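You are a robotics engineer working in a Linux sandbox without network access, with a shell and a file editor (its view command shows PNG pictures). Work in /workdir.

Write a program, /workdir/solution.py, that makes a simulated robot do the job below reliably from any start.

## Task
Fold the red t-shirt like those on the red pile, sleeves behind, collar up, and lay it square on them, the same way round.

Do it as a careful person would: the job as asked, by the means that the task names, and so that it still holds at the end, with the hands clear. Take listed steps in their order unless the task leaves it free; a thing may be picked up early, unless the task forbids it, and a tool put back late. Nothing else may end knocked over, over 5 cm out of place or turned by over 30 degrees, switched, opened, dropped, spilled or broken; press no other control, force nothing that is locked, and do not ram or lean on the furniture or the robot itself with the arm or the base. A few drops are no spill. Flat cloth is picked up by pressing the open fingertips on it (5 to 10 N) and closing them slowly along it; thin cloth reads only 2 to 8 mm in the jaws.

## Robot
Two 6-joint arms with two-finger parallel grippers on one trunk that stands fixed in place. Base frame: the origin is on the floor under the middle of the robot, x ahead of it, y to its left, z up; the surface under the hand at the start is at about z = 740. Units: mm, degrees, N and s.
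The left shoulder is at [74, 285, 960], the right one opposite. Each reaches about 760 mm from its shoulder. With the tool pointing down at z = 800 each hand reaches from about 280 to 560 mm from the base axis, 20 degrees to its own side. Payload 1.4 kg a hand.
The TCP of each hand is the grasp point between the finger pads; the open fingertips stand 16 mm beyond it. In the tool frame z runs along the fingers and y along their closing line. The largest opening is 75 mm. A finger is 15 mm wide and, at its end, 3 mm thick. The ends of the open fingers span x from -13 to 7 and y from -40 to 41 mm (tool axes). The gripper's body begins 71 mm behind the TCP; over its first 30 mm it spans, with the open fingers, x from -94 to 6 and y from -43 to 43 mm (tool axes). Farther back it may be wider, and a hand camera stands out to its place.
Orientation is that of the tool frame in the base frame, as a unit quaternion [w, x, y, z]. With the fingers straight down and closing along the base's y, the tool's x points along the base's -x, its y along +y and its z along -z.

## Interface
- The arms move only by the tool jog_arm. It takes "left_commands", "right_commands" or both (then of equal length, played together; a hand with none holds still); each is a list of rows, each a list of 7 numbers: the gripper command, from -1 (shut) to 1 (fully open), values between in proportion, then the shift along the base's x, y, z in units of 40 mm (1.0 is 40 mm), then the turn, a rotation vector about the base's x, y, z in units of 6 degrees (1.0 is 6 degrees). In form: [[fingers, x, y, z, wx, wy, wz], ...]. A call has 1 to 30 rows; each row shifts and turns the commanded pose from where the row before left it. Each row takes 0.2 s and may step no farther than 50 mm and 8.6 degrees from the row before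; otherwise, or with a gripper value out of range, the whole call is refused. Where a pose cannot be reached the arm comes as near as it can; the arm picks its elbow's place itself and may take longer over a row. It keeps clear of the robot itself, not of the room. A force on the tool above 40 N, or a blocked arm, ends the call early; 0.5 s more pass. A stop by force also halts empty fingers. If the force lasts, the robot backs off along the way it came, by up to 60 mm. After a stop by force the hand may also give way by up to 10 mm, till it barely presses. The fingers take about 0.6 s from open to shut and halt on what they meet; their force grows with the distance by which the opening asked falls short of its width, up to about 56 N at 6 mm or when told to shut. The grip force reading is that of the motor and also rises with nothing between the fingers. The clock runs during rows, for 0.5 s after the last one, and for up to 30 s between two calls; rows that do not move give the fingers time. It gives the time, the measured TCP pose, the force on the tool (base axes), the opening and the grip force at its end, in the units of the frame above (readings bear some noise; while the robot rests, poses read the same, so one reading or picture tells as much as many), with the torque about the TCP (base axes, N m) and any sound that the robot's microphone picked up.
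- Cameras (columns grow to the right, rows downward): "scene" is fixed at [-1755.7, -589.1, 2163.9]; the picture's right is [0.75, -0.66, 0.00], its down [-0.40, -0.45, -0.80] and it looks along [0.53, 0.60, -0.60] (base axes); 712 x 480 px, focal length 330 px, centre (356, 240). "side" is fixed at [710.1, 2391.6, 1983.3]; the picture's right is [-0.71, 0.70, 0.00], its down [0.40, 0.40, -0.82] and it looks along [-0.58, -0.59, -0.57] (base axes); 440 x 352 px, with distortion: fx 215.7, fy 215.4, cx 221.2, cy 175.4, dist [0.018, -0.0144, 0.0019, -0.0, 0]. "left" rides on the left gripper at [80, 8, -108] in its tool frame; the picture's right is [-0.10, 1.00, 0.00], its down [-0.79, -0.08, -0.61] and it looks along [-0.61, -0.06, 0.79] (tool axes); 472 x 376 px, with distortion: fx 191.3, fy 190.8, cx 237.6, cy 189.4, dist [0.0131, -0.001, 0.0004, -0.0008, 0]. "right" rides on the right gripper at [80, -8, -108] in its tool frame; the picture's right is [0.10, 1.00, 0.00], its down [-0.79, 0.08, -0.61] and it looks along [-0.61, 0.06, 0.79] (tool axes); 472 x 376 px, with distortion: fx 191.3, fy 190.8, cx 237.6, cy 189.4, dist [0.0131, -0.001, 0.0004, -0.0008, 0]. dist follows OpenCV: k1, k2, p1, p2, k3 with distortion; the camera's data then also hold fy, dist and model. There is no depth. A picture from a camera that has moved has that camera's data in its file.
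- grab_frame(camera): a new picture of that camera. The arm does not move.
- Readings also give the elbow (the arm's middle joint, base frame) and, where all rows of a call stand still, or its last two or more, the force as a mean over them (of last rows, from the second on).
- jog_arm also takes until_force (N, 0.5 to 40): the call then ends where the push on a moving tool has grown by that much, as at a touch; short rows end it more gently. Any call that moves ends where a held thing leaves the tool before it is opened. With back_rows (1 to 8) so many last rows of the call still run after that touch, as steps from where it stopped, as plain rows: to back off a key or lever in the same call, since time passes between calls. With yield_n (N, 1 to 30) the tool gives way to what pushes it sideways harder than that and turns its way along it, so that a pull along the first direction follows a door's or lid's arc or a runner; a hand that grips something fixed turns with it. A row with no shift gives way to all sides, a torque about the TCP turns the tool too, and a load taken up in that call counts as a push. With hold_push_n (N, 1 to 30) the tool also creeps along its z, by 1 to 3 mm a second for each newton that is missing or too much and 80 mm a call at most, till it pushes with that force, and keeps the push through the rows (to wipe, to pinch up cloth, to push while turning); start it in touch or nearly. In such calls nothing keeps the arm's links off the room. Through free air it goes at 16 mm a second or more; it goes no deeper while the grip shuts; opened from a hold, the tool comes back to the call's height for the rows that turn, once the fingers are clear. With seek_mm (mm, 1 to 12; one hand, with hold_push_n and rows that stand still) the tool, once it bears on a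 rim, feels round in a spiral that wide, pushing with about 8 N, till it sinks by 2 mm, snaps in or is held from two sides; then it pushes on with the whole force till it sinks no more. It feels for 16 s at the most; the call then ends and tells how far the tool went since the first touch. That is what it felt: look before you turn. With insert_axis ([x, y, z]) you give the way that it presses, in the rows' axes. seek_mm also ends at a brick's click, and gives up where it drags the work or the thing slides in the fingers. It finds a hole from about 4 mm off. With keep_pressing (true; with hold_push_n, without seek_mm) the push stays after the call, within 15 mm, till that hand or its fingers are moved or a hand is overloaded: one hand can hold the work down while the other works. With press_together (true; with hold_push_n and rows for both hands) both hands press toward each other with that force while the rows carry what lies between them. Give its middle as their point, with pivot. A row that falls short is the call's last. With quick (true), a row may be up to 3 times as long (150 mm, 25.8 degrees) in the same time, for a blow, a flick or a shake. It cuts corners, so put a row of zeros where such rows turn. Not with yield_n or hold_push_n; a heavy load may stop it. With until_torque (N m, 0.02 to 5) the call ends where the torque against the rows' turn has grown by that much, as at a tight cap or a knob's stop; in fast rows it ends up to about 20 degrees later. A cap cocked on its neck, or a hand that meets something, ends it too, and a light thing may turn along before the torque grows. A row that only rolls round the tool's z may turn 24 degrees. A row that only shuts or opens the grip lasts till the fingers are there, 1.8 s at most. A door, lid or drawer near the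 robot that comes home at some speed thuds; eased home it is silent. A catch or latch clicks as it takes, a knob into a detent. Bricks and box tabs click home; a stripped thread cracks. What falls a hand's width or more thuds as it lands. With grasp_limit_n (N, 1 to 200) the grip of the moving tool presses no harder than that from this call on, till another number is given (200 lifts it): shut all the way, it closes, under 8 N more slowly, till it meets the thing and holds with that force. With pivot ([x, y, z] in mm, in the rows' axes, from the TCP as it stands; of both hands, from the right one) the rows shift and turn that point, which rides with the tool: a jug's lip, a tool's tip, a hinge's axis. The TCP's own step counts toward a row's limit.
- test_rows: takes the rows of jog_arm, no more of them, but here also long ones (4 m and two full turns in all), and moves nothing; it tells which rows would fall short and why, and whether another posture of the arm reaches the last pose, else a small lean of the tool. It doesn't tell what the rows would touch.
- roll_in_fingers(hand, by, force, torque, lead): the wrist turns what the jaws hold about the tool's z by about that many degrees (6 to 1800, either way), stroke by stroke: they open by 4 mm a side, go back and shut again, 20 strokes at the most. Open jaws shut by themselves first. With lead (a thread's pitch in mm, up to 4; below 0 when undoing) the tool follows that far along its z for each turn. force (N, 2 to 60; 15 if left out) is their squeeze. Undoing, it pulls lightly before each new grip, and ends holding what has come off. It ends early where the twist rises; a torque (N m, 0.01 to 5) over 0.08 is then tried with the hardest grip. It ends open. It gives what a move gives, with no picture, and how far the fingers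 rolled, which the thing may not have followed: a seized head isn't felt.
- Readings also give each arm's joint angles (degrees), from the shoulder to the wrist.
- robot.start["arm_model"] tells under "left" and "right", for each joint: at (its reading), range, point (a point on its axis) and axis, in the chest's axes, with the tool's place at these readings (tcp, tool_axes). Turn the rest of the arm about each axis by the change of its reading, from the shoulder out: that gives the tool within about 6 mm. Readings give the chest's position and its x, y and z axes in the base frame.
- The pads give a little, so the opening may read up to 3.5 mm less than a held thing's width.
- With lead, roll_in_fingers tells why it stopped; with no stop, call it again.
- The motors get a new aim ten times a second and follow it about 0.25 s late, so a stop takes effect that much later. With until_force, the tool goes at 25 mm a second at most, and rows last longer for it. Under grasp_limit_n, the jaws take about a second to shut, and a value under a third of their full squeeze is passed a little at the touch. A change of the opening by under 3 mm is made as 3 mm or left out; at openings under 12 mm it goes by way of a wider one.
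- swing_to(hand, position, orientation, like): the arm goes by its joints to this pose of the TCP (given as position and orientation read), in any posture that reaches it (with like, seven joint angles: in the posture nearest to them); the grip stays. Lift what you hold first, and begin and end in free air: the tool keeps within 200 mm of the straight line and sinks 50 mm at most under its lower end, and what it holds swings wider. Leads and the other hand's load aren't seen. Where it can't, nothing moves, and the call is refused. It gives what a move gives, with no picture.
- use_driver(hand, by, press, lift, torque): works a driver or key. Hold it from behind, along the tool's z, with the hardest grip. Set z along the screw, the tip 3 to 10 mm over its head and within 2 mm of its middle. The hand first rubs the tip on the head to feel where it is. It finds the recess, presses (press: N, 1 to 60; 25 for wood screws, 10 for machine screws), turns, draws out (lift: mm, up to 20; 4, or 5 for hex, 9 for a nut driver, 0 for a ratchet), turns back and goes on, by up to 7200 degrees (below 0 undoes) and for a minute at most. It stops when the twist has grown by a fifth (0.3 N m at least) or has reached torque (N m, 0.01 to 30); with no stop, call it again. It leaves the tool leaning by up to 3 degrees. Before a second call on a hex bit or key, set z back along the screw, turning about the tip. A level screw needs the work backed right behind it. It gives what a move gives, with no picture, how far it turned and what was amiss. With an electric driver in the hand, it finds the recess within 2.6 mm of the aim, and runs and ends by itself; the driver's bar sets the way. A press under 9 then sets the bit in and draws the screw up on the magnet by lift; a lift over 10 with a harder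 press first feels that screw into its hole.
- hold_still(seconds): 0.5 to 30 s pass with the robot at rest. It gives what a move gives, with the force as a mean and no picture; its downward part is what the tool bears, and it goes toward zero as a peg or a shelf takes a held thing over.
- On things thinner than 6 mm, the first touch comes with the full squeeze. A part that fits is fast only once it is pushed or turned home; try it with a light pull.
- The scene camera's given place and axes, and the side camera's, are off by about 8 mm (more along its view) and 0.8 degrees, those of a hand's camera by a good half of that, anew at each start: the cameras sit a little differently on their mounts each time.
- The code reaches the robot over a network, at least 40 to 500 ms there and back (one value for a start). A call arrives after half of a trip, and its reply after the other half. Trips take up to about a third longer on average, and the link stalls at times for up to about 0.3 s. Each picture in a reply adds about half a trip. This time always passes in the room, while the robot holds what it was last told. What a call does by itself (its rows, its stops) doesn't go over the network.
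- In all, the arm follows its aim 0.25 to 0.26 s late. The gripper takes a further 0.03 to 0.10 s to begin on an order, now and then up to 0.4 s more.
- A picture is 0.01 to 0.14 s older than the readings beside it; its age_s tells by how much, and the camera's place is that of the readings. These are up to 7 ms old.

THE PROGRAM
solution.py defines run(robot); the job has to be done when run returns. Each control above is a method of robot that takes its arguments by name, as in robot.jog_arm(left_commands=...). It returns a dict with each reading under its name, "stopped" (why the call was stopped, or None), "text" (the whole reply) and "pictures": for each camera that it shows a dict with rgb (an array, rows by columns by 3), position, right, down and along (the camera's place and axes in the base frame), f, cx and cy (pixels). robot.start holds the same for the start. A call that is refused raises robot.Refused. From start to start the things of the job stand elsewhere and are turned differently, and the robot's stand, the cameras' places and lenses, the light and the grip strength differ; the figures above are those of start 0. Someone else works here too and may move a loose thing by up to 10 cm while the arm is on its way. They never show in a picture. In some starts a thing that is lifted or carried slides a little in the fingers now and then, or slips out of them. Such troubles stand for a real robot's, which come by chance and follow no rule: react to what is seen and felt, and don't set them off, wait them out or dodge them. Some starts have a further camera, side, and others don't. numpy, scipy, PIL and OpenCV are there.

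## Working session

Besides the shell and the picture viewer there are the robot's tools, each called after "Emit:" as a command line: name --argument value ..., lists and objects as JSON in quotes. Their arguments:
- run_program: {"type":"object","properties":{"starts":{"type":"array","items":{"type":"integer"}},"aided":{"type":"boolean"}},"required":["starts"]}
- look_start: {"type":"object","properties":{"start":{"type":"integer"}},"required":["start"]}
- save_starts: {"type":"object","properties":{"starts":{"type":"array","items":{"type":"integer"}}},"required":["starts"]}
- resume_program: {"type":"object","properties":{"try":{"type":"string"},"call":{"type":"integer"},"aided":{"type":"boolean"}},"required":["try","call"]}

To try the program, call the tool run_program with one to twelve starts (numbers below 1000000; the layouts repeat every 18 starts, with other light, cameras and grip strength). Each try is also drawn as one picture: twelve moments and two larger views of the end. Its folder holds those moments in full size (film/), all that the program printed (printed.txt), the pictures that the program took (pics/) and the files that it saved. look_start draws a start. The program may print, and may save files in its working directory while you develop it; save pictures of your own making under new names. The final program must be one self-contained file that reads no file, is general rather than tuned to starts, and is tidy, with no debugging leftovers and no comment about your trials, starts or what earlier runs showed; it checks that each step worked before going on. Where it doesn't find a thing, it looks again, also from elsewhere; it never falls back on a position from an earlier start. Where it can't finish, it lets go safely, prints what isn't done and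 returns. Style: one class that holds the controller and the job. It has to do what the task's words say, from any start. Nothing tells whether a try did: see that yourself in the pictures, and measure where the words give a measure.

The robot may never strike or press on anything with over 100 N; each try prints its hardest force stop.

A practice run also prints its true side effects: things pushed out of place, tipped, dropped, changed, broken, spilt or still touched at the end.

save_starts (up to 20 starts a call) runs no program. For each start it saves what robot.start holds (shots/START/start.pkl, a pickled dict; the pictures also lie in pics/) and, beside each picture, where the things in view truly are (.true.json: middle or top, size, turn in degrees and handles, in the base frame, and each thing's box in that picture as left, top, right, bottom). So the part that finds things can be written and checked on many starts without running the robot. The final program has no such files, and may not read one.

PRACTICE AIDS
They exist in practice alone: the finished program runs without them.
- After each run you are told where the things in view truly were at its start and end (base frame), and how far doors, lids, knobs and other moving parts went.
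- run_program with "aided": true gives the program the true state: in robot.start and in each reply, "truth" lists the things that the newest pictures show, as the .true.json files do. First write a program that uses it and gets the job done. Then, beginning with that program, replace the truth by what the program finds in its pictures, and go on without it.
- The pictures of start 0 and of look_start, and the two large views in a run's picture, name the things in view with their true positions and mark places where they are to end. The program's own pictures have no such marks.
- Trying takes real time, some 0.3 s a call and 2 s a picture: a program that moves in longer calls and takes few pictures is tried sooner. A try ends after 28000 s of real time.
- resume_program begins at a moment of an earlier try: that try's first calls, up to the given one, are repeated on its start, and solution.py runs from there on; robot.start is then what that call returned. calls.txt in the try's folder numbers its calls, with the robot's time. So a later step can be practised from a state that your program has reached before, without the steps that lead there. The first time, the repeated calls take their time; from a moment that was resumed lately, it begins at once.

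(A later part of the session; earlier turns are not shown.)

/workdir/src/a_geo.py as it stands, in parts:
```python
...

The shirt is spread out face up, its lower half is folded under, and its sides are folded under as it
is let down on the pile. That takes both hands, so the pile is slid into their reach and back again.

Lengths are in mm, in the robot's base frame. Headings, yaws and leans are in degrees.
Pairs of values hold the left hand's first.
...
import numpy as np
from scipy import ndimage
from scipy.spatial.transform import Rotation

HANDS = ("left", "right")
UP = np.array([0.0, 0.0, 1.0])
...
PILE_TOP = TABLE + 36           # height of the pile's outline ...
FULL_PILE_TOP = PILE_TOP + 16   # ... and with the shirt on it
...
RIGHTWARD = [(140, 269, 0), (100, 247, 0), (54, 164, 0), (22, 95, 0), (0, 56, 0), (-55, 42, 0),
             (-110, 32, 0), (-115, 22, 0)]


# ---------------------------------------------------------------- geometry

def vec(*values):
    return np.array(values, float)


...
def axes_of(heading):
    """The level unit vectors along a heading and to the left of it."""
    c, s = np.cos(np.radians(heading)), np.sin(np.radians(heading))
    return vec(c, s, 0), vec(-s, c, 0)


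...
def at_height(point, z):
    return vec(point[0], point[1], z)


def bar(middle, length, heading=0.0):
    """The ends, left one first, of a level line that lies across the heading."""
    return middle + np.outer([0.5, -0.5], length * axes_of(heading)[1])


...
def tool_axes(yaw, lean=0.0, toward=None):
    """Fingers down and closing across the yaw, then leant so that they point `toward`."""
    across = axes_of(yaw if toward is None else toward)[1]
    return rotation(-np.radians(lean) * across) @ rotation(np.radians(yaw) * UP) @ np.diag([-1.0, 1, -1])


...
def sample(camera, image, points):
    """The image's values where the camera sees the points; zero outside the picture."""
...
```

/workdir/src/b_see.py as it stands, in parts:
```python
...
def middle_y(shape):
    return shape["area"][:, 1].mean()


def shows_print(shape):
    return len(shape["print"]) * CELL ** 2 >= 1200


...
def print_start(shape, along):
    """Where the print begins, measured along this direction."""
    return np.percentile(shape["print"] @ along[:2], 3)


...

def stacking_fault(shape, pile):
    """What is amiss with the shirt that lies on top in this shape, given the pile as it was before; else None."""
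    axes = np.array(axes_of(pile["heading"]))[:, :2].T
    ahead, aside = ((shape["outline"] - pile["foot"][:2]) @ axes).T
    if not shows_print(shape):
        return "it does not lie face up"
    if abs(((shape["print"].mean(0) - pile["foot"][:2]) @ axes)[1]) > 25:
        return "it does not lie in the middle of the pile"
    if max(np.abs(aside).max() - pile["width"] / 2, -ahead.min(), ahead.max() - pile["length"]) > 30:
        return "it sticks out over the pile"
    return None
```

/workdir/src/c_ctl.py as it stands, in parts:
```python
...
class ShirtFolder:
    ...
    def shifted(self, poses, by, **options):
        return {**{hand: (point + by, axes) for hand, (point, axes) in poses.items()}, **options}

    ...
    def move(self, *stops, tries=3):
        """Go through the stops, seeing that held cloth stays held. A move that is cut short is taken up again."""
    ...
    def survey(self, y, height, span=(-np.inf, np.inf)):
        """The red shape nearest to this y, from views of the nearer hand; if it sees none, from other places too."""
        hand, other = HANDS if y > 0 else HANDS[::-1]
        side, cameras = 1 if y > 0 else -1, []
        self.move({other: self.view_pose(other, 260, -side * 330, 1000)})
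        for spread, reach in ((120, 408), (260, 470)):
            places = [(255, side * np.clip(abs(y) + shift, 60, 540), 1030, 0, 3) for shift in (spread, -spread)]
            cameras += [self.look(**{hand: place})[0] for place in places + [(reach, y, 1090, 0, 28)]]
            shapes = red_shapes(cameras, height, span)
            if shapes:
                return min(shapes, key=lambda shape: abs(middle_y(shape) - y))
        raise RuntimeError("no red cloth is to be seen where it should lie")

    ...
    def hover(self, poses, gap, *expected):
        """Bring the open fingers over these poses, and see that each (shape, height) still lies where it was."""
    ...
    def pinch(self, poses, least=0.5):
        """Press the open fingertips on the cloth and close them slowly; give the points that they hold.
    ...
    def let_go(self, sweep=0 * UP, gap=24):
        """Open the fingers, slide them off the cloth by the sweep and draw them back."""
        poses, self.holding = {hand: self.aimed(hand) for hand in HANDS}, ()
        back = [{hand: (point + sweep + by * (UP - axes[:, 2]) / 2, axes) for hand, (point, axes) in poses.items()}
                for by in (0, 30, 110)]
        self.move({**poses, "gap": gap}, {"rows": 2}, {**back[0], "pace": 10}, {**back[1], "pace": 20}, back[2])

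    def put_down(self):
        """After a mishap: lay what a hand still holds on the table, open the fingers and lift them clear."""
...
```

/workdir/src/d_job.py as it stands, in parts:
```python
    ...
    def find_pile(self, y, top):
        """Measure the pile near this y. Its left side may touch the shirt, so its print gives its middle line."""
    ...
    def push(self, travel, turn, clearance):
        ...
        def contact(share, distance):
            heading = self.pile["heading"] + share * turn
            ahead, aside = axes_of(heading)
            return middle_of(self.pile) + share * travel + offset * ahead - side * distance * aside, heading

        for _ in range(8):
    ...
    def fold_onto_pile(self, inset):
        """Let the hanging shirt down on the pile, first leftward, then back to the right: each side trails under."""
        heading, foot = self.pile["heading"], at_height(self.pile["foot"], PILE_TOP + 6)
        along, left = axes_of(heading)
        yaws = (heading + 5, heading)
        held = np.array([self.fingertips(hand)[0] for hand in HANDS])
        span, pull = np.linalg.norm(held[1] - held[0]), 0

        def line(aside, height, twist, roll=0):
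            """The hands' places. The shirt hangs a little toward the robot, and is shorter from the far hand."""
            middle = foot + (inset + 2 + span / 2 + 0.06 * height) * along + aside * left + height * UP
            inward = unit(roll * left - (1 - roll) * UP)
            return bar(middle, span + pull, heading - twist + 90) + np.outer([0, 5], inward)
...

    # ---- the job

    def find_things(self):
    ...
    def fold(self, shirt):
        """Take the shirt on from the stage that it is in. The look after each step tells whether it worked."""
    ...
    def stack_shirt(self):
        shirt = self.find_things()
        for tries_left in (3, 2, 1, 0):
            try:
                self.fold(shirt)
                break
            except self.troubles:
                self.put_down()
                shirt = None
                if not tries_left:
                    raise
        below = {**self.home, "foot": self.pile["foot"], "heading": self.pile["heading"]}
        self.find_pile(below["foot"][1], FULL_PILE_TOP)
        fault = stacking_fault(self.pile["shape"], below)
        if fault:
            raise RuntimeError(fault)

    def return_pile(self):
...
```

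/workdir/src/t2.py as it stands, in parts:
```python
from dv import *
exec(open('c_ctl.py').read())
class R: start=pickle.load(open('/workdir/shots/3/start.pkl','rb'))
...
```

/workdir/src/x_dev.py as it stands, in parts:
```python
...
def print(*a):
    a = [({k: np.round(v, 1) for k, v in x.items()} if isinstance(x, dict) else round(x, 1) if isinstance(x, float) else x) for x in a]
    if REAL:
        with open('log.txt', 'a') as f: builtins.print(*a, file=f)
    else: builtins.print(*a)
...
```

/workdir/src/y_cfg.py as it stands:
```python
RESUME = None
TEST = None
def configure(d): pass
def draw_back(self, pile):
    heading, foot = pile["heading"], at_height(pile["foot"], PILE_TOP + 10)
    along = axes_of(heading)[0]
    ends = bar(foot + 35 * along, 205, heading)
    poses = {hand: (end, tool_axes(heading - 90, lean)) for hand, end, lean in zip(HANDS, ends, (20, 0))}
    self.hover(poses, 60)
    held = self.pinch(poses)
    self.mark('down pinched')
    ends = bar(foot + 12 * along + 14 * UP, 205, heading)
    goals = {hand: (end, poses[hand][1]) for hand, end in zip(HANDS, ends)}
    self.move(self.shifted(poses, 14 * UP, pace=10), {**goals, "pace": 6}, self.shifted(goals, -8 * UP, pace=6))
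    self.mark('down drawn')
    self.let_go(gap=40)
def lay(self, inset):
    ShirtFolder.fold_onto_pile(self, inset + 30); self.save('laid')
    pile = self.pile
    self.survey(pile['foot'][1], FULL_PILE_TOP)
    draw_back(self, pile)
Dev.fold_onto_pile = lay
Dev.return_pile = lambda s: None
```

```bash
cd /workdir; cat src/x_dev.py; cat src/meas.py; cat src/t22.py; cat src/t23.py; cat src/fin.py; cat src/dv.py; cat src/fake.py src/fake_cfg.py; nproc
```

```text
import os, pickle, time, builtins, traceback
np.set_printoptions(precision=1, suppress=True, linewidth=200, legacy='1.25')
REAL = os.getcwd().startswith('/workdir/runs')
START = int(os.getcwd().split('start')[-1].split('_')[0]) if REAL else int(os.environ.get('S', 0))
def print(*a):
    a = [({k: np.round(v, 1) for k, v in x.items()} if isinstance(x, dict) else round(x, 1) if isinstance(x, float) else x) for x in a]
    if REAL:
        with open('log.txt', 'a') as f: builtins.print(*a, file=f)
    else: builtins.print(*a)
def I(v): return str([int(round(x)) for x in v]).replace(',', '')
class Spy:
    def __init__(s, r): s.r = r; s.n = 0; s.start = r.start; s.truth = {}
    def __getattr__(s, name):
        if name == 'Refused': return s.r.Refused
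        def call(**kw):
            s.n += 1; out = getattr(s.r, name)(**kw)
            for t in out.get('truth', []): s.truth[(t['name'][0], t['centre'][2] > 760 and 'size' in t and 'neck' not in t)] = t
            return out
        return call


def print_lines(shape, heading):
    """The heading, near the given one, at which the print's straight lines stand out most sharply."""
    def sharpness(angle):
        across = shape["print"] @ axes_of(angle)[1][:2]
        counts = ndimage.gaussian_filter1d(np.bincount((across - across.min()).astype(int) + 5).astype(float), 2)
        return (counts ** 2).sum()

    return max(heading + np.arange(-25, 25.1, 0.5), key=sharpness)

def rel(T):
    p=T.get(('f',True)); t=T.get(('r',False))
    if not p or not t: return ''
    al,le=axes_of(p['yaw']+90); f=lambda q:I([(np.array(q)-p['centre'])@al,(np.array(q)-p['centre'])@le])
    cs=sorted(t['corners'],key=lambda c:np.arctan2((np.array(c)-p['centre'])@le,(np.array(c)-p['centre'])@al))
    return 'REL '+' '.join(n+f(c) for n,c in zip(('NR','FR','FL','NL'),cs))+' neck '+f(t['neck'])+' own '+' '.join(f(c) for c in t['own_corners'])
class Dev(ShirtFolder):
    def __init__(s, robot):
        super().__init__(Spy(robot)); s.t0 = time.time(); s.views = []
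    @property
    def T(s): return s.robot.truth.get(('r', False))
    def jog(s, rows):
        super().jog(rows); L = s.state
        extra = [l[:90] for l in L['text'].split('\n') if l and not l.startswith(('time', 'left_', 'right_', 'chest')) and 'joints allow' not in l]
        if REAL and (s.holding or extra or L['stopped'] or min(s.gaps.values()) == 0 or s.fingertips('right')[0][2] < 775):
            print(f"#{s.robot.n} {time.time() - s.t0:.0f}s t{L['time']}", *[f"{h[0]}{I(s.fingertips(h)[0])} e{I(s.lag(h))} w{L[h + '_gripper_width']}" for h in rows[0]], *extra)
    def mark(s, tag):
        print('==', tag, s.robot.n)
        if REAL and s.T:
            s.robot.grab_frame(camera='scene')
            if tag == 'reverse':
                s.views = []; s.picture('left'); pickle.dump((s.views, 786, None, dict(s.robot.truth)), open(f'mark{s.robot.n:03d}.pkl', 'wb'))
            print('   truth', I(s.T['neck']), *[I(c) for c in s.T['own_corners']])
            if tag.startswith('down'): print('   LAY', tag, rel(s.robot.truth), 'top', s.T['top_z'])
    def stretch(s):
        out = super().stretch(); s.mark('hang'); return out
    def put_down(s):
        print('!! MISHAP', traceback.format_exc()); super().put_down()
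    def survey(s, y, height, *a):
        s.views = []; out = super().survey(y, height, *a)
        if not REAL: return out
        pickle.dump((s.views, height, out, dict(s.robot.truth)), open(f'view{s.robot.n:03d}.pkl', 'wb'))
        print(f'   view{s.robot.n:03d}', stage_of(out), rectangle(out), *[(I(t['neck']) + ' '.join(I(c) for c in t['own_corners']) + f" open {t['lies_open']} top {t['top_z']}") if 'neck' in t else (I(t['centre']), t['yaw'] + 90) for t in s.robot.truth.values()])
        if height > 780: print('  ', rel(s.robot.truth))
        return out
    def picture(s, hand):
        c = super().picture(hand); s.views.append(c); return c
    def calibrate(s):
        c = super().calibrate(); pickle.dump((c, 744, None, dict(s.robot.truth)), open('view000.pkl', 'wb'))
        print('   cal', *[np.r_[np.degrees(e[:6]), e[21:]] for e in s.errors.values()]); return c
    def hover(s, poses, *a):
        s.views = []
        try: super().hover(poses, *a)
        finally:
            if REAL and s.views: pickle.dump((s.views, 744, poses, dict(s.robot.truth)), open(f'hover{s.robot.n:03d}.pkl', 'wb'))
    def pinch(s, poses, *a, **k):
        print('   pinch at', *[I(p) + I([heading_of(-R[:, 0]), np.degrees(np.arccos(-R[2, 2]))]) for p, R in poses.values()])
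        return super().pinch(poses, *a, **k)
    def push(s, travel, turn, clearance):
        print('   push', middle_of(s.pile), travel, turn, clearance); return super().push(travel, turn, clearance)
    def pushing_poses(s, *a):
        out = super().pushing_poses(*a)
        if out: R = out[0][1][1]; print('   tool z', R[:, 2] * 100, 'gap', out[1], 'from', out[0][0][0], 'reach', ''.join(str(int(s.reaches('right', *p))) for p in out[0]))
        return out
    def spread_out(s, *a): super().spread_out(*a); s.save('spread')
    def fold_hem(s, *a): super().fold_hem(*a); s.save('T1')
    def pinch_side(s, shirt):
        s.save('pushed', shirt=shirt); box = rectangle(shirt); tips = collar_tips(shirt, *axes_of(box['heading']))
        print('   collar', tips, 'axis', None if tips is None else heading_of(tips.mean(0) - shirt['print'].mean(0)), 'weft', print_lines(shirt, 90) - 90, 'warp', print_lines(shirt, 0))
        return super().pinch_side(shirt)
    def fold_onto_pile(s, inset): super().fold_onto_pile(inset); s.save('laid')
    def save(s, tag, **kw):
        print('== saved', tag, s.robot.n)
        if REAL: pickle.dump(dict(kw, errors=s.errors, arms=s.arms, n=s.robot.n, home=s.home, pile=s.pile), open(f'state_{tag}.pkl', 'wb'))
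RUN = int(os.getcwd().split('runs/')[-1][:3]) if REAL else int(os.environ.get('R', 0))
def run(robot):
    st = pickle.load(open(f'/workdir/runs/{RESUME}_start{START}/state_pushed.pkl', 'rb')) if RESUME and REAL else None
    if st and 'arm_model' not in robot.start:
        robot.start['arm_model'] = pickle.load(open(f'/workdir/shots/{START % 18}/start.pkl', 'rb'))['arm_model']
    d = Dev(robot); configure(d)
    try:
        if st:
            d.errors, d.arms, d.robot.n = st['errors'], st['arms'], st['n']; d.start_from_readings(); d.gaps = {h: 8 for h in HANDS}
            d.robot.grab_frame(camera='scene'); d.home, d.pile = st['home'], st['pile']
            d.fold_onto_pile(d.pinch_side(st['shirt'])); d.find_pile(d.pile['foot'][1], PILE_TOP + 16)
        elif TEST: TEST(d)
        else: d.work()
    except Exception: print(traceback.format_exc())
# recalibrates from a final-build try's pictures and gives its surveys
from dv import *
from multiprocessing import Pool
ST=pickle.load(open('/workdir/shots/0/start.pkl','rb')); ARMS={h:read_arm(ST,h) for h in HANDS}
def frame(c): return np.array([c['right'],c['down'],c['along']],float).T
MOUNT={}
for h in HANDS:
    c=ST['pictures'][h]; R=Rotation.from_quat(np.roll(ST[h+'_orientation'],-1)).as_matrix()
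    MOUNT[h]=R.T@(np.array(c['position'])-ST[h+'_position']),R.T@frame(c)
def load(p):
    h=p[:-4].split('_')[-1]; c=json.load(open(p[:-4]+'.json')); c={k:np.array(v) if isinstance(v,list) else v for k,v in c.items()}
    c['rgb']=cv2.imread(p)[...,::-1].copy()
    R=Rotation.from_matrix(frame(c)@MOUNT[h][1].T).as_matrix(); t=c['position']-R@MOUNT[h][0]
    q=np.radians([-heading_of(t-ARMS[h]['points'][0]),20,90,50,90,0])
    for _ in range(3): q=inverse(ARMS[h],t,R,q)
    return h,c,camera_errors(ARMS[h],q,c)
def cams_of(r):
    f='/tmp/meas/'+os.path.basename(r)+'.pkl'
    if os.path.exists(f): return pickle.load(open(f,'rb'))
    D=[load(p) for p in sorted(glob.glob(r+'/pics/*_[lr]*t.png')) if '/000_' not in p]; N=12
    design=np.zeros((N,6,48+6*N))
    for n,(h,c,E) in enumerate(D[:N]):
        o=24*HANDS.index(h); design[n,:,o:o+24]=E; design[n,:,48+6*n:54+6*n]=np.eye(6)
    spread=np.r_[np.tile(np.r_[np.radians([1.2,.7,.7,1.5,1.2,2,.01,.05,.1,.5,.5,.5,.01,.1,.1,.4,.4,.4,.3,.3,.3]),[2.5]*3],2),np.tile(np.r_[np.radians([.15]*3),[1]*3],N)]
    th=fit_errors([x[1] for x in D[:N]],design,spread)
    out=[(h,corrected(c,E@th[24*HANDS.index(h):][:24])) for h,c,E in D],th[:48]
    pickle.dump(out,open(f,'wb')); return out
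def surveys(r):
    """list of (hand, three cameras), hovers left out"""
    C=cams_of(r)[0][12:]; S=[]; i=0
    while i+2<len(C):
        if C[i][0]==C[i+1][0]==C[i+2][0] and all(c['position'][2]>1080 for _,c in C[i:i+3]): S.append((C[i][0],[c for _,c in C[i:i+3]])); i+=3
        else: i+=1
    return S
def stages(r):
    S=surveys(r); last=max(i for i,s in enumerate(S) if s[0]=='left')
    return dict(spread=S[0][1],T1=S[1][1],home=S[2][1],pile=S[last-1][1],halved=S[last][1],laid=S[last+1][1],end=S[-1][1])
def pile_of(cams,top=PILE_TOP,y=-180):
    sh=min(red_shapes(cams,top,(-np.inf,y+200)),key=lambda s:abs(middle_y(s)-y))
    p={**rectangle(sh,y+90),'shape':sh}
    if top==PILE_TOP and shows_print(sh):
        le=axes_of(p['heading'])[1]; p['foot']+=(at_height(sh['print'].mean(0),0)-p['foot'])@le*le
    return p
def profile(o,pl):
    ax=np.array(axes_of(pl['heading']))[:,:2].T; u,v=((o['outline']-pl['foot'][:2])@ax).T
    L=[v[(abs(u-a)<8)&(v>0)].max() if ((abs(u-a)<8)&(v>0)).any() else 0 for a in (25,80,140,200,260,300)]
    R=[v[(abs(u-a)<8)&(v<0)].min() if ((abs(u-a)<8)&(v<0)).any() else 0 for a in (25,80,140,200,260,300)]
    F=[u[abs(v-a)<12].max() for a in (115,70,0,-70,-115)]
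    pr=(o['print']-pl['foot'][:2])@ax
    return np.r_[L,R,F,pr.mean(0),max(L)-min(R)]
fmt=lambda r:' '.join(f'{x:4.0f}'+(' |' if i in(5,11,16) else '') for i,x in enumerate(r))
def one(r):
    s=stages(r); pl=pile_of(s['pile']); o=min(red_shapes(s['laid'],800),key=lambda s:abs(middle_y(s)+200))
    al,le=axes_of(pl['heading']); y=pl['foot'][1]-15
    pic=Pic(s['laid'],797,(220,700),(y-210,y+210),1.0); pic.line(pl['shape']['outline'][pl['shape']['outline'][:,1]<y+170][::5],(255,255,255),True)
    ims=[Pic(s['spread'],744,(150,940),(-160,540),700/420).im,Pic(s['halved'],748,(200,720),(-60,560),620/420).im,pic.im]
    return np.vstack(ims),f"{os.path.basename(r)} {fmt(profile(o,pl))}\n{'pile':>12} {fmt(profile(pl['shape'],pl))} {pl['foot'][:2]} {pl['heading']:.1f}"
if __name__=='__main__':
    runs=[r for a in sys.argv[1:] for r in sorted(glob.glob(f'/workdir/runs/{a}*'))]
    out=Pool(4).map(one,runs); print('\n'.join(t for _,t in out))
    w=min(i.shape[1] for i,_ in out); sheet([i for i,_ in out],min(4,len(runs)),'/workdir/v/a.png',[r[14:] for r in runs])
import sys; sys.argv=['x','0']
src=open('fake.py').read().replace("if __name__=='__main__':","if 0:")
exec(src); os.environ['V']='1'
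f=Fake(0); d=Dev(f)
d.move({'left':d.view_pose('left',260,330,1000),'right':d.view_pose('right',408,-180,1090,0,28)})
print('--')
pile={'foot':vec(290,-185,0),'heading':-5}
G['draw_back'](d,pile)
from dv import *
top=[];bot=[];names=[]
for d in sorted(glob.glob(f'/workdir/runs/{sys.argv[1]}*')):
    V=[x for x in (pickle.load(open(f,'rb')) for f in sorted(glob.glob(d+'/view*.pkl'))) if x[1]>780]
    pl=pickle.load(open(d+'/state_laid.pkl','rb'))['pile']; y=pl['foot'][1]-15; ims=[]
    for v in V[:2]:
        p=Pic(v[0],797,(230,700),(y-200,y+200),0.9); p.line(pl['shape']['outline'][pl['shape']['outline'][:,1]<y+170][::5],(255,255,255),True); ims.append(p.im)
        o=min(red_shapes(v[0],800),key=lambda s:abs(middle_y(s)+200)); al,le=axes_of(pl['heading']); print(d[14:],'print',(o['print'].mean(0)-pl['foot'][:2])@np.c_[al[:2],le[:2]])
    top.append(np.vstack(ims)); names.append(d[14:])
sheet(top,4,'/workdir/v/a.png',names)
# sheet of the survey after laying and of the last survey, for final-build runs
import sys,glob,cv2,numpy as np,os,re
rows=[]
for r in [d for a in sys.argv[1:] for d in sorted(glob.glob(f'/workdir/runs/{a}*'))]:
    P=sorted(glob.glob(r+'/pics/*_[lr]*.png')); hands=[p[-8:-4] for p in P]
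    last_left=max(i for i,h in enumerate(hands) if h=='left')
    S=P[last_left+2:last_left+5]+P[-3:]
    ims=[cv2.imread(p)[:280] for p in S]
    cv2.putText(ims[0],os.path.basename(r),(5,20),0,.6,(0,255,255),2)
    rows.append(np.hstack([ims[i] for i in (0,1,2,4)]))
cv2.imwrite('/workdir/v/a.png',np.vstack(rows))
import pickle,time,sys,glob,json,os
for f in ('a_geo.py','b_see.py'): exec(open('/workdir/src/'+f).read())
np.set_printoptions(precision=1,suppress=True,linewidth=160)
sys.path.append('/workdir/dev')
from vis import sheet
class Pic:
    def __init__(s,cams,z,X=(150,800),Y=(-400,560),res=1.5):
        s.X,s.Y,s.res=X,Y,res
        P=np.dstack(np.broadcast_arrays(np.arange(X[1],X[0],-res)[:,None],np.arange(Y[1],Y[0],-res)[None],float(z)))
        acc=0;W=0
        for c in cams:
            o=sample(c,np.dstack([c['rgb'].astype('f4'),np.ones(c['rgb'].shape[:2],'f4')]),P); r=P-c['position']
            dark=(o[...,:3].max(2)<130)&(o[...,0]<o[...,1]*1.4+4); dark=cv2.dilate(dark.astype('u1'),np.ones((5,5)))
            w=((-r[...,2]*1e5/np.linalg.norm(r,axis=2)**3)**6*(o[...,3]>.99)*np.where(dark,1e-6,1))[...,None]; acc=acc+w*o[...,:3]; W=W+w
        s.im=np.clip(acc/(W+1e-30),0,255).astype('u1')
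        for x in range(100,1000,100):
            for y in range(-900,900,100): s.dot((x,y),(0,0,255),1 if y else 2)
        for x in range(100,1000,100): s.text((x,Y[1]),x)
        for y in range(-900,900,100): s.text((X[0]+3,y+15),y)
    def px(s,p): return (int(round((s.Y[1]-p[1])/s.res)),int(round((s.X[1]-p[0])/s.res)))
    def dot(s,p,c=(0,255,0),r=3): cv2.circle(s.im,s.px(p),r,c,-1)
    def text(s,p,t,c=(0,0,255)): cv2.putText(s.im,str(t),s.px(p),0,.35,c)
    def line(s,P,c=(0,255,255),closed=False): cv2.polylines(s.im,[np.array([s.px(p) for p in P])],closed,c,1)
# offline dry run: follows the rows exactly, fakes the shapes and reports clearances
import sys,pickle,json,glob,os
os.environ['S']=sys.argv[1]
G={}; exec(open('/workdir/solution.py').read(),G); globals().update({k:v for k,v in G.items() if k not in('__name__','print')})
A=np.array
def segd(p,q,r,s):
    t=np.linspace(0,1,9)[:,None]; a=p+(q-p)*t; b=r+(s-r)*t
    return np.linalg.norm(a[:,None]-b[None],axis=2).min()
def caps(arm,q):
    p,R,P,Ax=forward(arm,q)
    return [(P[0],P[1],45),(P[1],P[2],42),(P[2],P[3],42),(P[3],p+R@A([-44,0,-150]),45),(p+R@A([-44,0,-150]),p+R@A([-44,0,-85]),50),(p+R@A([-30,0,-70]),p,22),(p+R@A([0,0,-130]),p+R@A([80,0,-115]),28)]
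def clear(arms,q):
    c={h:caps(arms[h],q[h]) for h in HANDS}
    aa,i,j=min((segd(a,b,u,v)-r-t+(18 if 6 in (i,j) else 0),i,j) for i,(a,b,r) in enumerate(c['left']) for j,(u,v,t) in enumerate(c['right']))
    N='base upper fore wrist body finger cam'.split()
    if aa<38: print('     tight',round(aa),N[i],N[j],*[I(forward(arms[h],q[h])[0])+I([np.degrees(np.arccos(-forward(arms[h],q[h])[1][2,2]))]) for h in HANDS])
    bd=1e9;tb=1e9
    for h in HANDS:
        for a,b,r in c[h][2:]:
            P=a+(b-a)*np.linspace(0,1,5)[:,None]
            bd=min(bd,np.linalg.norm(P-np.clip(P,[-100,-420,830],[110,420,900]),axis=1).min()-r)
        for a,b,r in (c[h][4],c[h][6]): tb=min(tb,min(a[2],b[2])-r-740)
    return aa,bd,tb
class Fake:
    Refused=KeyError
    def __init__(s,n):
        s.start=pickle.load(open(f'/workdir/shots/{n}/start.pkl','rb')); s.L=dict(s.start); s.t=0
        s.arms={h:read_arm(s.start,h) for h in HANDS}; s.q={h:s.arms[h]['at'] for h in HANDS}; s.T={}
        for f in glob.glob(f'/workdir/shots/{n}/pics/*.true.json')+glob.glob(f'/workdir/shots/{n%18+18}/pics/*.true.json'):
            for t in json.load(open(f))['things']: s.T[(t['name'][0],t['centre'][2]>760 and 'neck' not in t)]=t
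    def jog_arm(s,**kw):
        L=s.L=dict(s.L); worst=A([1e9]*3); n=len(kw.get('left_commands',kw.get('right_commands'))); assert n<=30; dq=0
        for i in range(n):
            for h in HANDS:
                if h+'_commands' not in kw: continue
                r=A(kw[h+'_commands'][i]); assert np.linalg.norm(r[1:4])*40<=50 and np.linalg.norm(r[4:])*6<=8.6 and abs(r[0])<=1,r
                p=A(L[h+'_position'])+40*r[1:4]; R=rotation(np.radians(6*r[4:]))@Rotation.from_quat(np.roll(L[h+'_orientation'],-1)).as_matrix()
                L[h+'_position']=list(p); L[h+'_orientation']=list(np.roll(Rotation.from_matrix(R).as_quat(),1)); L[h+'_gripper_width']=max(5,round((r[0]+1)*37.5,1))
                q=inverse(s.arms[h],p,R,s.q[h]); dq=max(dq,np.abs(q-s.q[h]).max()); s.q[h]=q; L[h+'_joint angles']=list(np.insert(np.degrees(q),2,0))
            worst=np.minimum(worst,clear(s.arms,s.q))
        s.t+=n*.2+.5; L['time']=round(s.t,1); L['text']=''
        if n>1 and (os.environ.get('V') or worst[0]<45 or worst[1]<25 or dq>.3): print(f'[{n}: arm {worst[0]:.0f} body {worst[1]:.0f} table {worst[2]:.0f} dq {np.degrees(dq):.0f}]',*[I(L[h+'_position']) for h in HANDS])
        return L
def poly(P,prt=None):
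    P=A(P,float); o=evenly(np.vstack([np.linspace(a,b,int(np.linalg.norm(a-b)/2)+1,endpoint=False) for a,b in zip(P,np.roll(P,-1,0))]))
    m=np.zeros(GRID.shape[:2],'u1'); cv2.fillPoly(m,[((P-GRID[0,0,:2])/CELL)[:,::-1].astype('i4')],1)
    return {'outline':o,'area':GRID[m>0][:,:2],'print':A([prt])+A([(a,b) for a in (-50,0,50) for b in range(-50,50)]+[(a,b) for a in range(-50,50) for b in (-50,50)]) if prt is not None else np.zeros((0,2))}
def placed(foot,h,P,prt=113): u,v=axes_of(h); return poly([(foot+a*u+b*v)[:2] for a,b in P],(foot+prt*u)[:2])
PILE=[(0,-136),(318,-136),(328,-82),(342,-69),(328,-40),(328,40),(342,69),(328,82),(318,136),(0,136)]
HALF=[(0,-222),(290,-222),(335,-82),(350,-69),(335,-40),(335,40),(350,69),(335,82),(290,222),(0,222)]
def scene(f):
    t=f.T.get(('f',True),{'centre':[370,-538,769],'yaw':-91}); h=t['yaw']+90; k=A(f.T[('r',False)]['own_corners'])[:,:2]
    s=unit(k[1]-k[0]); n=A([s[1],-s[0]]); R=lambda a,b:k[0]+a*s+b*n
    return [at_height(t['centre'],0)-182*axes_of(h)[0],h],poly([R(0,0),R(180,25),R(370,0),R(380,70),R(500,60),R(540,330),R(470,330),R(-15,60)])
if __name__=='__main__':
    exec(open('fake_cfg.py').read())
f=Fake(int(sys.argv[1])); pile,heap=scene(f); stage=[]
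G['red_shapes']=lambda c,z,*a:[placed(*pile,PILE),heap if not stage else stage[-1]]
G['fit_errors']=lambda c,d,s:s*0
Dev.picture=lambda s,h:{'position':s.aimed(h)[0],'right':UP,'down':UP,'along':UP}
Dev.calibrate=ShirtFolder.calibrate; G['still_there']=lambda *a:True
G['stage_of']=lambda s:['heap','spread','halved'][len(stage)]
def wrap(name,after):
    o=getattr(ShirtFolder,name)
    def w(s,*a): print('--',name,round(f.t)); r=o(s,*a); after(s,*a); return r
    setattr(Dev,name,w)
wrap('spread_out',lambda s,h,y:stage.append(placed(vec(207,y,0),0,[(0,-222),(520,-222),(520,222),(0,222)],335)))
wrap('fold_hem',lambda s,sh:stage.append(placed(vec(274,250,0),-5,HALF)))
wrap('push',lambda s,tr,tu,c:pile.__setitem__(slice(0,2),[middle_of(s.pile)+tr-184*axes_of(s.pile['heading']+tu)[0],s.pile['heading']+tu]))
wrap('pinch_side',lambda *a:0); wrap('fold_onto_pile',lambda *a:0)
o=ShirtFolder.pose
def pose(s,h,p,y,l=0):
    r=o(s,h,p,y,l); got=s.fingertips(h,s.solve(h,*r))[0]
    if not s.reaches(h,*r): print('  unreachable',h,I(p),I(got-p))
    return r
Dev.pose=pose
Dev.stretch=lambda s:np.linalg.norm(s.aimed('left')[0]-s.aimed('right')[0])+12
t=time.time(); G['run'](f); print('sim',round(f.t),'cpu',round(time.time()-t))
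2
```

```bash
cd /workdir; python3 src/t24.py; ls runs/047*; cat runs/047_start*/printed.txt | tail -40
```

```text
034_start44   est [7.8 7.8] true [13.7 -5.9] print start 74 ok 0.99 mad 2.0 pilec 197
034_start48   est [9.6 9.6] true [9.4 9.9] print start 71 ok 1.00 mad 2.0 pilec 190
034_start49   est [-0.7 14.8] true [ 8.9 18.6] print start 77 ok 1.00 mad 1.0 pilec 180
034_start50   est [2.9 2.9] true [ 0.1 -0.3] print start 69 ok 1.00 mad 1.0 pilec 179
035_start51   est [8.3 8.3] true [12.8 10.7] print start 60 ok 1.00 mad 1.0 pilec 202
035_start54   est [3. 3.] true [9.2 2.3] print start 65 ok 1.00 mad 2.0 pilec 181
035_start63   est [ 6.1 10.3] true [19.  13.6] print start 74 ok 1.00 mad 1.0 pilec 192
035_start65   est [-7.2  3.7] true [12.7  2.7] print start 63 ok 1.00 mad 1.8 pilec 176
036_start55   est [-1.8 22.3] true [ 3.  24.3] print start 78 ok 1.00 mad 1.2 pilec 170
036_start59   est [-2.4 17.2] true [-3.9 13.1] print start 76 ok 1.00 mad 1.4 pilec 183
036_start60   est [1.4 3.2] true [9.3 9. ] print start 69 ok 0.99 mad 0.7 pilec 191
036_start71   est [-2.4 12.5] true [11.5 21.3] print start 74 ok 1.00 mad 0.9 pilec 182
037_start56   est [19.3 11.5] true [28.9  3.2] print start 74 ok 1.00 mad 0.5 pilec 191
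037_start57   est [11.3 19.2] true [19.4 22.8] print start 88 ok 1.00 mad 1.0 pilec 182
037_start58   est [8.8 8.8] true [10.8  8.7] print start 72 ok 1.00 mad 1.0 pilec 190
037_start61   est [ 4.8 15.6] true [ 9.9 14.4] print start 68 ok 1.00 mad 0.9 pilec 187
038_start108  est [11.2  4. ] true [nan nan] print start 59 ok 1.00 mad 1.1 pilec nan
038_start109  est [ 1.6 10.1] true [nan nan] print start 73 ok 1.00 mad 0.5 pilec nan
038_start113  est [21.2  2.3] true [nan nan] print start 83 ok 1.00 mad 0.3 pilec nan
038_start117  est [-14.9   4.5] true [nan nan] print start 53 ok 1.00 mad 1.6 pilec nan
039_start108  est [8.2 0.6] true [17.7  6.7] print start 63 ok 1.00 mad 2.2 pilec 181
039_start113  est [ 4.  17.6] true [-5.2 12.8] print start 73 ok 1.00 mad 1.4 pilec 182
039_start117  est [23.2 10.4] true [28.9 20.5] print start 87 ok 1.00 mad 0.6 pilec 188
039_start95   est [-0.8  8.4] true [-10.2  12.6] print start 69 ok 1.00 mad 1.8 pilec 184
040_start75   est [8.6 8.6] true [8.1 8. ] print start 78 ok 1.00 mad 2.0 pilec 183
040_start76   est [-17.    2.6] true [-7.4 -4.3] print start 66 ok 1.00 mad 0.7 pilec 195
040_start77   est [15.5 10. ] true [14.   9.9] print start 89 ok 1.00 mad 1.0 pilec 183
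040_start81   est [9.4 3.1] true [4.9 7.2] print start 62 ok 1.00 mad 0.9 pilec 190
042_start49   est [18.  8.] true [14.5 17. ] print start 81 ok 1.00 mad 1.6 pilec 179
042_start75   est [-0.1  9.7] true [11.6 14.8] print start 103 ok 1.00 mad 3.1 pilec 181
042_start77   est [28.2 28.2] true [25.2 25.1] print start 101 ok 1.00 mad 1.0 pilec 184
042_start95   est [25.4  9.7] true [28.2 24. ] print start 96 ok 1.00 mad 1.5 pilec 179
044_start76   est [-4.8 -4.8] true [12.4 -5. ] print start 64 ok 1.00 mad 1.0 pilec 195
045_start56   est [14.8  1.7] true [ 9.7 -0.6] print start 57 ok 1.00 mad 3.4 pilec 190
046_start120  est [ 2.1 11.4] true [nan nan] print start 62 ok 1.00 mad 0.6 pilec nan
046_start121  est [31.1 13.1] true [nan nan] print start 109 ok 1.00 mad 0.6 pilec nan
046_start122  est [ 8.8 15.4] true [nan nan] print start 81 ok 1.00 mad 1.2 pilec nan
046_start123  est [ 2.7 -0.9] true [nan nan] print start 58 ok 1.00 mad 1.4 pilec nan
047_start82   est [18.2 36.5] true [10.7 39.3] print start 84 ok 1.00 mad 1.7 pilec 178
047_start82   est [-18.1   6.9] true [-16.3  16.1] print start 47 ok 1.00 mad 2.0 pilec 178
047_start83   est [29.5 29.5] true [42.6 27.1] print start 94 ok 1.00 mad 2.0 pilec 175
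047_start83   est [-1.8 -1.8] true [13.2 -3.3] print start 56 ok 1.00 mad 2.0 pilec 175
047_start84   est [28.7 32.6] true [35.2 26.8] print start 95 ok 1.00 mad 1.5 pilec 186
047_start84   est [0.6 0.6] true [ 9.1 -1.2] print start 59 ok 1.00 mad 6.0 pilec 186
047_start85   est [36.2 36.2] true [37.5 38.1] print start 94 ok 1.00 mad 1.0 pilec 178
047_start85   est [-1.3  4.3] true [ 3.2 11.1] print start 54 ok 1.00 mad 2.1 pilec 178
[4.4 1.1] [7.2 5.5] by print [-62.1 -61.9] [11.4 10.6]
runs/047_start82:
calls.txt
film
film.png
hover021.pkl
hover044.pkl
hover105.pkl
log.txt
pics
printed.txt
solution.py
state_T1.pkl
state_laid.pkl
state_pushed.pkl
state_spread.pkl
view000.pkl
view041.pkl
view059.pkl
view066.pkl
view080.pkl
view094.pkl
view101.pkl
view126.pkl
view140.pkl

runs/047_start83:
calls.txt
film
film.png
hover021.pkl
hover043.pkl
hover124.pkl
log.txt
pics
printed.txt
solution.py
state_T1.pkl
state_laid.pkl
state_pushed.pkl
state_spread.pkl
view000.pkl
view040.pkl
view064.pkl
view071.pkl
view085.pkl
view099.pkl
view113.pkl
view120.pkl
view144.pkl
view158.pkl

runs/047_start84:
calls.txt
film
film.png
hover021.pkl
hover044.pkl
hover110.pkl
log.txt
pics
printed.txt
solution.py
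state_T1.pkl
state_laid.pkl
state_pushed.pkl
state_spread.pkl
view000.pkl
view041.pkl
view064.pkl
view071.pkl
view085.pkl
view099.pkl
view106.pkl
view130.pkl
view144.pkl

runs/047_start85:
calls.txt
film
film.png
hover021.pkl
hover045.pkl
hover110.pkl
log.txt
pics
printed.txt
solution.py
state_T1.pkl
state_laid.pkl
state_pushed.pkl
state_spread.pkl
view000.pkl
view042.pkl
view064.pkl
view071.pkl
view085.pkl
view099.pkl
view106.pkl
view132.pkl
view146.pkl
```

```bash
cd /workdir; for s in 82 83 84 85; do echo == $s; sed -n '/saved laid/,$p' runs/047_start$s/log.txt | cut -c1-230; done; python3 src/t23.py 047
```

```text
== 82
== saved laid 119
   view126 heap {'heading': -6.6, 'foot': array([ 303.6, -179.5,    0. ]), 'width': 287.0, 'length': 369.4} [658 -200 781][601 -181 781] [593 -319 802] [582 -184 783] [515 -239 780] open 0.29 top 823.0 ('[480 -204 769]', -4.0) ('[
   REL NR[-147 -121] FR[183 -125] FL[177 137] NL[-171 135] neck [177 16] own [119 31] [121 -107] [100 27] [37 -32]
   pinch at [346 -92 786][-95 20] [328 -297 786][-95 0]
#129 1543s t328.6 l[361 -105 788] e[15 -12 15] w7.5 r[343 -297 780] e[14 0 8] w2.0
== down pinched 129
   truth [658 -199 781] [601 -181 781] [593 -318 802] [582 -184 784] [516 -239 780]
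   LAY down pinched REL NR[-137 -136] FR[183 -124] FL[175 137] NL[-144 140] neck [177 17] own [119 31] [121 -106] [100 27] [38 -32] top 824.0
#131 1586s t332.4 l[330 -94 796] e[6 -3 3] w7.5 r[308 -294 795] e[3 1 3] w2.0
== down drawn 131
   truth [640 -187 781] [573 -170 781] [565 -308 802] [554 -175 784] [487 -236 780]
   LAY down drawn REL NR[-170 -130] FR[157 -117] FL[136 152] NL[-179 145] neck [158 28] own [90 40] [92 -98] [72 34] [9 -31] top 832.0
   view140 heap {'heading': -5.3, 'foot': array([ 303.5, -178.8,    0. ]), 'width': 288.0, 'length': 349.4} [640 -187 781][573 -170 781] [565 -309 802] [554 -175 784] [487 -236 780] open 0.3 top 823.0 ('[480 -204 769]', -4.0) ('[4
   REL NR[-170 -130] FR[157 -118] FL[143 146] NL[-198 135] neck [158 28] own [90 40] [92 -99] [72 34] [9 -31]
== 83
== saved laid 137
   view144 heap {'heading': -5.9, 'foot': array([ 305.2, -192.6,    0. ]), 'width': 269.8, 'length': 371.9} [653 -255 782][629 -228 781] [594 -294 793] [560 -236 804] [556 -287 780] open 0.28 top 821.0 ('[481 -234 769]', -8.0) ('[
   REL NR[-152 -125] FR[191 -113] FL[191 142] NL[-147 132] neck [173 3] own [146 27] [120 -44] [79 9] [82 -42]
   pinch at [354 -99 786][-96 20] [333 -303 786][-96 0]
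#147 1425s t286.7 l[370 -106 791] e[16 -8 21] w3.0 r[356 -302 786] e[22 -1 13] w6.1
== down pinched 147
   truth [652 -255 782] [628 -227 781] [594 -293 794] [559 -235 803] [556 -287 780]
   LAY down pinched REL NR[-135 -134] FR[191 -113] FL[188 144] NL[-139 132] neck [172 3] own [145 27] [120 -43] [77 10] [82 -42] top 820.0
#149 1456s t289.3 l[338 -99 796] e[7 -2 4] w3.0 r[316 -297 795] e[5 3 3] w3.0
== down drawn 149
   truth [647 -259 781] [600 -220 781] [561 -292 792] [527 -232 803] [529 -281 780]
   LAY down drawn REL NR[-172 -132] FR[153 -132] FL[158 144] NL[-170 136] neck [168 -2] own [116 30] [87 -46] [45 8] [54 -40] top 817.0
   view158 heap {'heading': -5.5, 'foot': array([ 306.1, -193.7,    0. ]), 'width': 268.9, 'length': 357.5} [647 -259 781][600 -220 781] [561 -292 792] [528 -232 803] [529 -281 780] open 0.29 top 817.0 ('[481 -234 769]', -8.0) ('[
   REL NR[-183 -124] FR[152 -132] FL[158 145] NL[-176 133] neck [168 -2] own [116 30] [87 -46] [46 9] [54 -40]
== 84
== saved laid 123
   view130 heap {'heading': -4.6, 'foot': array([ 287.9, -178.9,    0. ]), 'width': 277.8, 'length': 364.5} [670 -216 762][610 -201 790] [586 -281 785] [539 -180 797] [545 -260 780] open 0.29 top 824.0 ('[476 -208 769]', -5.0) ('[
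   REL NR[-155 -122] FR[176 -124] FL[194 141] NL[-151 135] neck [194 9] own [133 19] [116 -63] [60 33] [73 -46]
   pinch at [333 -89 786][-94 20] [319 -293 786][-94 0]
#133 1405s t286.1 l[347 -97 794] e[14 -8 23] w6.4 r[341 -295 784] e[21 -2 13] w3.2
== down pinched 133
   truth [671 -214 762] [610 -200 790] [586 -281 785] [538 -180 797] [546 -260 780]
   LAY down pinched REL NR[-128 -139] FR[176 -123] FL[193 144] NL[-146 130] neck [195 11] own [133 20] [116 -63] [59 33] [74 -46] top 815.0
#135 1446s t289.3 l[317 -93 799] e[7 -6 7] w2.9 r[302 -290 797] e[7 1 5] w3.2
== down drawn 135
   truth [653 -209 781] [583 -196 791] [561 -277 786] [511 -175 795] [523 -257 780]
   LAY down drawn REL NR[-161 -136] FR[148 -131] FL[165 146] NL[-166 134] neck [176 14] own [106 21] [91 -61] [32 36] [51 -45] top 824.0
   view144 heap {'heading': -4.3, 'foot': array([ 289.2, -178.4,    0. ]), 'width': 278.8, 'length': 359.5} [653 -209 781][584 -196 791] [561 -277 785] [512 -175 796] [523 -257 780] open 0.3 top 819.0 ('[476 -208 769]', -5.0) ('[4
   REL NR[-183 -124] FR[148 -131] FL[166 147] NL[-177 135] neck [176 14] own [107 21] [91 -61] [33 36] [51 -45]
== 85
== saved laid 125
   view132 heap {'heading': -4.7, 'foot': array([ 293.3, -183.6,    0. ]), 'width': 274.6, 'length': 362.0} [666 -204 765][601 -219 783] [605 -258 783] [551 -174 791] [575 -235 780] open 0.28 top 818.0 ('[472 -200 769]', -3.0) ('[
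   REL NR[-149 -121] FR[162 -136] FL[199 136] NL[-143 135] neck [194 6] own [130 -12] [136 -51] [78 30] [105 -30]
   pinch at [337 -90 786][-94 20] [321 -294 786][-94 0]
#135 1380s t256.1 l[356 -98 788] e[18 -8 16] w7.0 r[338 -294 781] e[16 1 10] w2.4
== down pinched 135
   truth [664 -203 768] [600 -219 785] [604 -259 783] [549 -174 792] [575 -235 780]
   LAY down pinched REL NR[-139 -128] FR[154 -137] FL[189 143] NL[-138 132] neck [192 7] own [129 -12] [135 -52] [76 30] [105 -30] top 817.0
#137 1408s t258.8 l[322 -90 794] e[8 -2 2] w6.8 r[305 -290 794] e[6 3 2] w2.4
== down drawn 137
   truth [638 -198 781] [570 -213 786] [574 -257 781] [517 -168 792] [547 -229 780]
   LAY down drawn REL NR[-172 -122] FR[131 -127] FL[158 146] NL[-170 138] neck [166 11] own [99 -8] [105 -52] [43 34] [76 -25] top 819.0
   view146 heap {'heading': -4.7, 'foot': array([ 292.7, -181.4,    0. ]), 'width': 277.7, 'length': 355.4} [638 -198 781][570 -213 785] [574 -257 781] [518 -169 792] [547 -229 780] open 0.28 top 813.0 ('[472 -200 769]', -3.0) ('[
   REL NR[-176 -121] FR[132 -127] FL[157 147] NL[-177 138] neck [166 11] own [99 -8] [105 -52] [44 33] [76 -25]
047_start82 print [154.8   0.8]
047_start82 print [116.4   6.8]
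047_start83 print [167.1   3. ]
047_start83 print [125.9   4.6]
047_start84 print [161.1  12.9]
047_start84 print [128.2  15.1]
047_start85 print [161.1  15.6]
047_start85 print [119.6  19.2]
```

```bash
cd /workdir; mkdir -p src/old/v47; cp src/[a-e]_*.py src/y_cfg.py src/old/v47/; python3 - <<'E'
import re
def sub(f,a,b):
    s=open(f).read(); assert s.count(a)==1,(f,a,s.count(a)); open(f,'w').write(s.replace(a,b))
A,B,C,D=['src/'+x for x in('a_geo.py','b_see.py','c_ctl.py','d_job.py')]
sub(A,'''The shirt is spread out face up, its lower half is folded under, and its sides are folded under as it
is let down on the pile. That takes both hands, so the pile is slid into their reach and back again.
''','''The shirt is spread out face up, its lower half is folded under, and its sides are folded under as it
is let down on the pile, where it is drawn square. That takes both hands, so the pile is slid into
their reach and back again.
''')
sub(A,'from scipy import ndimage\n','from scipy import ndimage, stats\n')
sub(A,'''             (-110, 32, 0), (-115, 22, 0)]
''','''             (-110, 32, 0), (-115, 22, 0)]
LAY_AHEAD = 28.0                # the shirt is laid this far ahead of its place, and then drawn back
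PRINT_START = 58.0              # from the pile's foot to the print of a shirt that lies square on it
''')
sub(B,'''def stacking_fault(shape, pile):''','''def near_fold(shape, pile):
    """The near fold of the shirt on top, found by its shade: its distance from the pile's foot, and its slope."""
    along, left = axes_of(pile["heading"])
    foot = at_height(pile["foot"], FULL_PILE_TOP)
    start = print_start(shape, along) - foot @ along
    ahead, aside = start - np.arange(15.0, 120), np.arange(-110.0, 111, 2)
    points = foot + ahead[:, None, None] * along + aside[:, None] * left
    light = sum(sample(camera, camera["rgb"][..., 0].astype("f4"), points) for camera in shape["cameras"][:2])
    shaded = light < 0.72 * ndimage.median_filter(np.median(light[:20], 0), 15)
    slope, distance = stats.siegelslopes(np.where(shaded.any(0), ahead[shaded.argmax(0)], start - PRINT_START), aside)
    return distance, slope


def lies_ahead(shape, pile):
    """How far the shirt on top lies ahead of its place, judged by its print and by its near fold."""
    along = axes_of(pile["heading"])[0]
    return (print_start(shape, along) - pile["foot"] @ along - PRINT_START + near_fold(shape, pile)[0] - 2) / 2


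def stacking_fault(shape, pile):''')
sub(B,'''> 25:
        return "it does not lie in the middle''','''> 25 or abs(lies_ahead(shape, pile)) > 25:
        return "it does not lie in the middle''')
sub(C,'''return min(shapes, key=lambda shape: abs(middle_y(shape) - y))''','''return {**min(shapes, key=lambda shape: abs(middle_y(shape) - y)), "cameras": cameras}''')
sub(D,'''        heading, foot = self.pile["heading"], at_height(self.pile["foot"], PILE_TOP + 6)
        along, left = axes_of(heading)
''','''        heading = self.pile["heading"]
        along, left = axes_of(heading)
        foot = at_height(self.pile["foot"], PILE_TOP + 6) + LAY_AHEAD * along - 3 * left
''')
sub(D,'''    # ---- the job
''','''    def draw_back(self, pile, distance):
        """Draw the shirt on top back by its near fold, till that is square. The pull also rolls the collar out flat."""
        heading = pile["heading"]
        along, left = axes_of(heading)
        edge, slope = near_fold(self.pile["shape"], pile)
        points = bar(at_height(pile["foot"], PILE_TOP + 10) + max(edge + 4, 33) * along, 205, heading)
        poses = {hand: (point, tool_axes(heading - 90, lean)) for hand, point, lean in zip(HANDS, points, (20, 0))}
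        self.hover(poses, 60)
        self.pinch(poses)
        pulls = distance - 10 + slope * vec(70, -70)        # the pinch itself draws the shirt a little way
        goals = {hand: (point - pull * along - 5 * left, axes) for (hand, (point, axes)), pull in zip(poses.items(), pulls)}
        self.move(self.shifted(poses, 14 * UP, pace=10), self.shifted(goals, 14 * UP, pace=6),
                  self.shifted(goals, 6 * UP, pace=6))
        self.let_go(gap=40)

    # ---- the job
''')
sub(D,'''        below = {**self.home, "foot": self.pile["foot"], "heading": self.pile["heading"]}
        self.find_pile(below["foot"][1], FULL_PILE_TOP)
        fault = stacking_fault(self.pile["shape"], below)
        if fault:
            raise RuntimeError(fault)
''','''        self.square_up({**self.home, "foot": self.pile["foot"], "heading": self.pile["heading"]})

    def square_up(self, pile):
        """Bring the shirt square on the pile, which is given as it was without the shirt, and see that it is."""
        self.find_pile(pile["foot"][1], FULL_PILE_TOP)
        for _ in range(2):
            if not shows_print(self.pile["shape"]) or lies_ahead(self.pile["shape"], pile) < 12:
                break
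            try:
                self.draw_back(pile, lies_ahead(self.pile["shape"], pile))
            except self.troubles:
                self.put_down()
            self.find_pile(pile["foot"][1], FULL_PILE_TOP)
        fault = stacking_fault(self.pile["shape"], pile)
        if fault:
            raise RuntimeError(fault)
''')
E
awk 'length>120{print FILENAME": "FNR": "length}' src/[a-e]_*.py; python3 -c "import scipy; print(scipy.__version__)"; cat src/undefined.py
```

```text
src/d_job.py: 221: 124
1.16.1
import symtable, builtins, sys, ast
src=open('/workdir/solution.py').read()
top=symtable.symtable(src,'s','exec')
defined={s.get_name() for s in top.get_symbols() if s.is_assigned() or s.is_imported() or s.is_namespace()}
used=set()
def walk(t):
    for s in t.get_symbols():
        if s.is_global() and s.is_referenced():
            used.add(s.get_name())
            if s.get_name() not in defined and not hasattr(builtins,s.get_name()):
                print('undefined',s.get_name(),'in',t.get_name())
        if t.get_type()=='function' and s.is_local() and not s.is_referenced() and s.get_name() not in('_','self') and not s.get_name().startswith('.'):
            inner=any(s.get_name() in [x.get_name() for x in c.get_symbols()] for c in t.get_children())
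            if not inner: print('unused local',s.get_name(),'in',t.get_name())
    for c in t.get_children(): walk(c)
walk(top)
print('unused globals',defined-used-{s.get_name() for s in top.get_symbols() if s.is_referenced()})
tree=ast.parse(src)
cls=[n for n in tree.body if isinstance(n,ast.ClassDef)][0]
meths={n.name for n in cls.body if isinstance(n,ast.FunctionDef)}
attrs={n.attr for n in ast.walk(cls) if isinstance(n,ast.Attribute) and isinstance(n.value,ast.Name) and n.value.id=='self' and isinstance(n.ctx,ast.Store)}
loads={n.attr for n in ast.walk(cls) if isinstance(n,ast.Attribute) and isinstance(n.value,ast.Name) and n.value.id=='self' and isinstance(n.ctx,ast.Load)}
print('missing attrs',loads-meths-attrs); print('unused',(meths|attrs)-loads)
```

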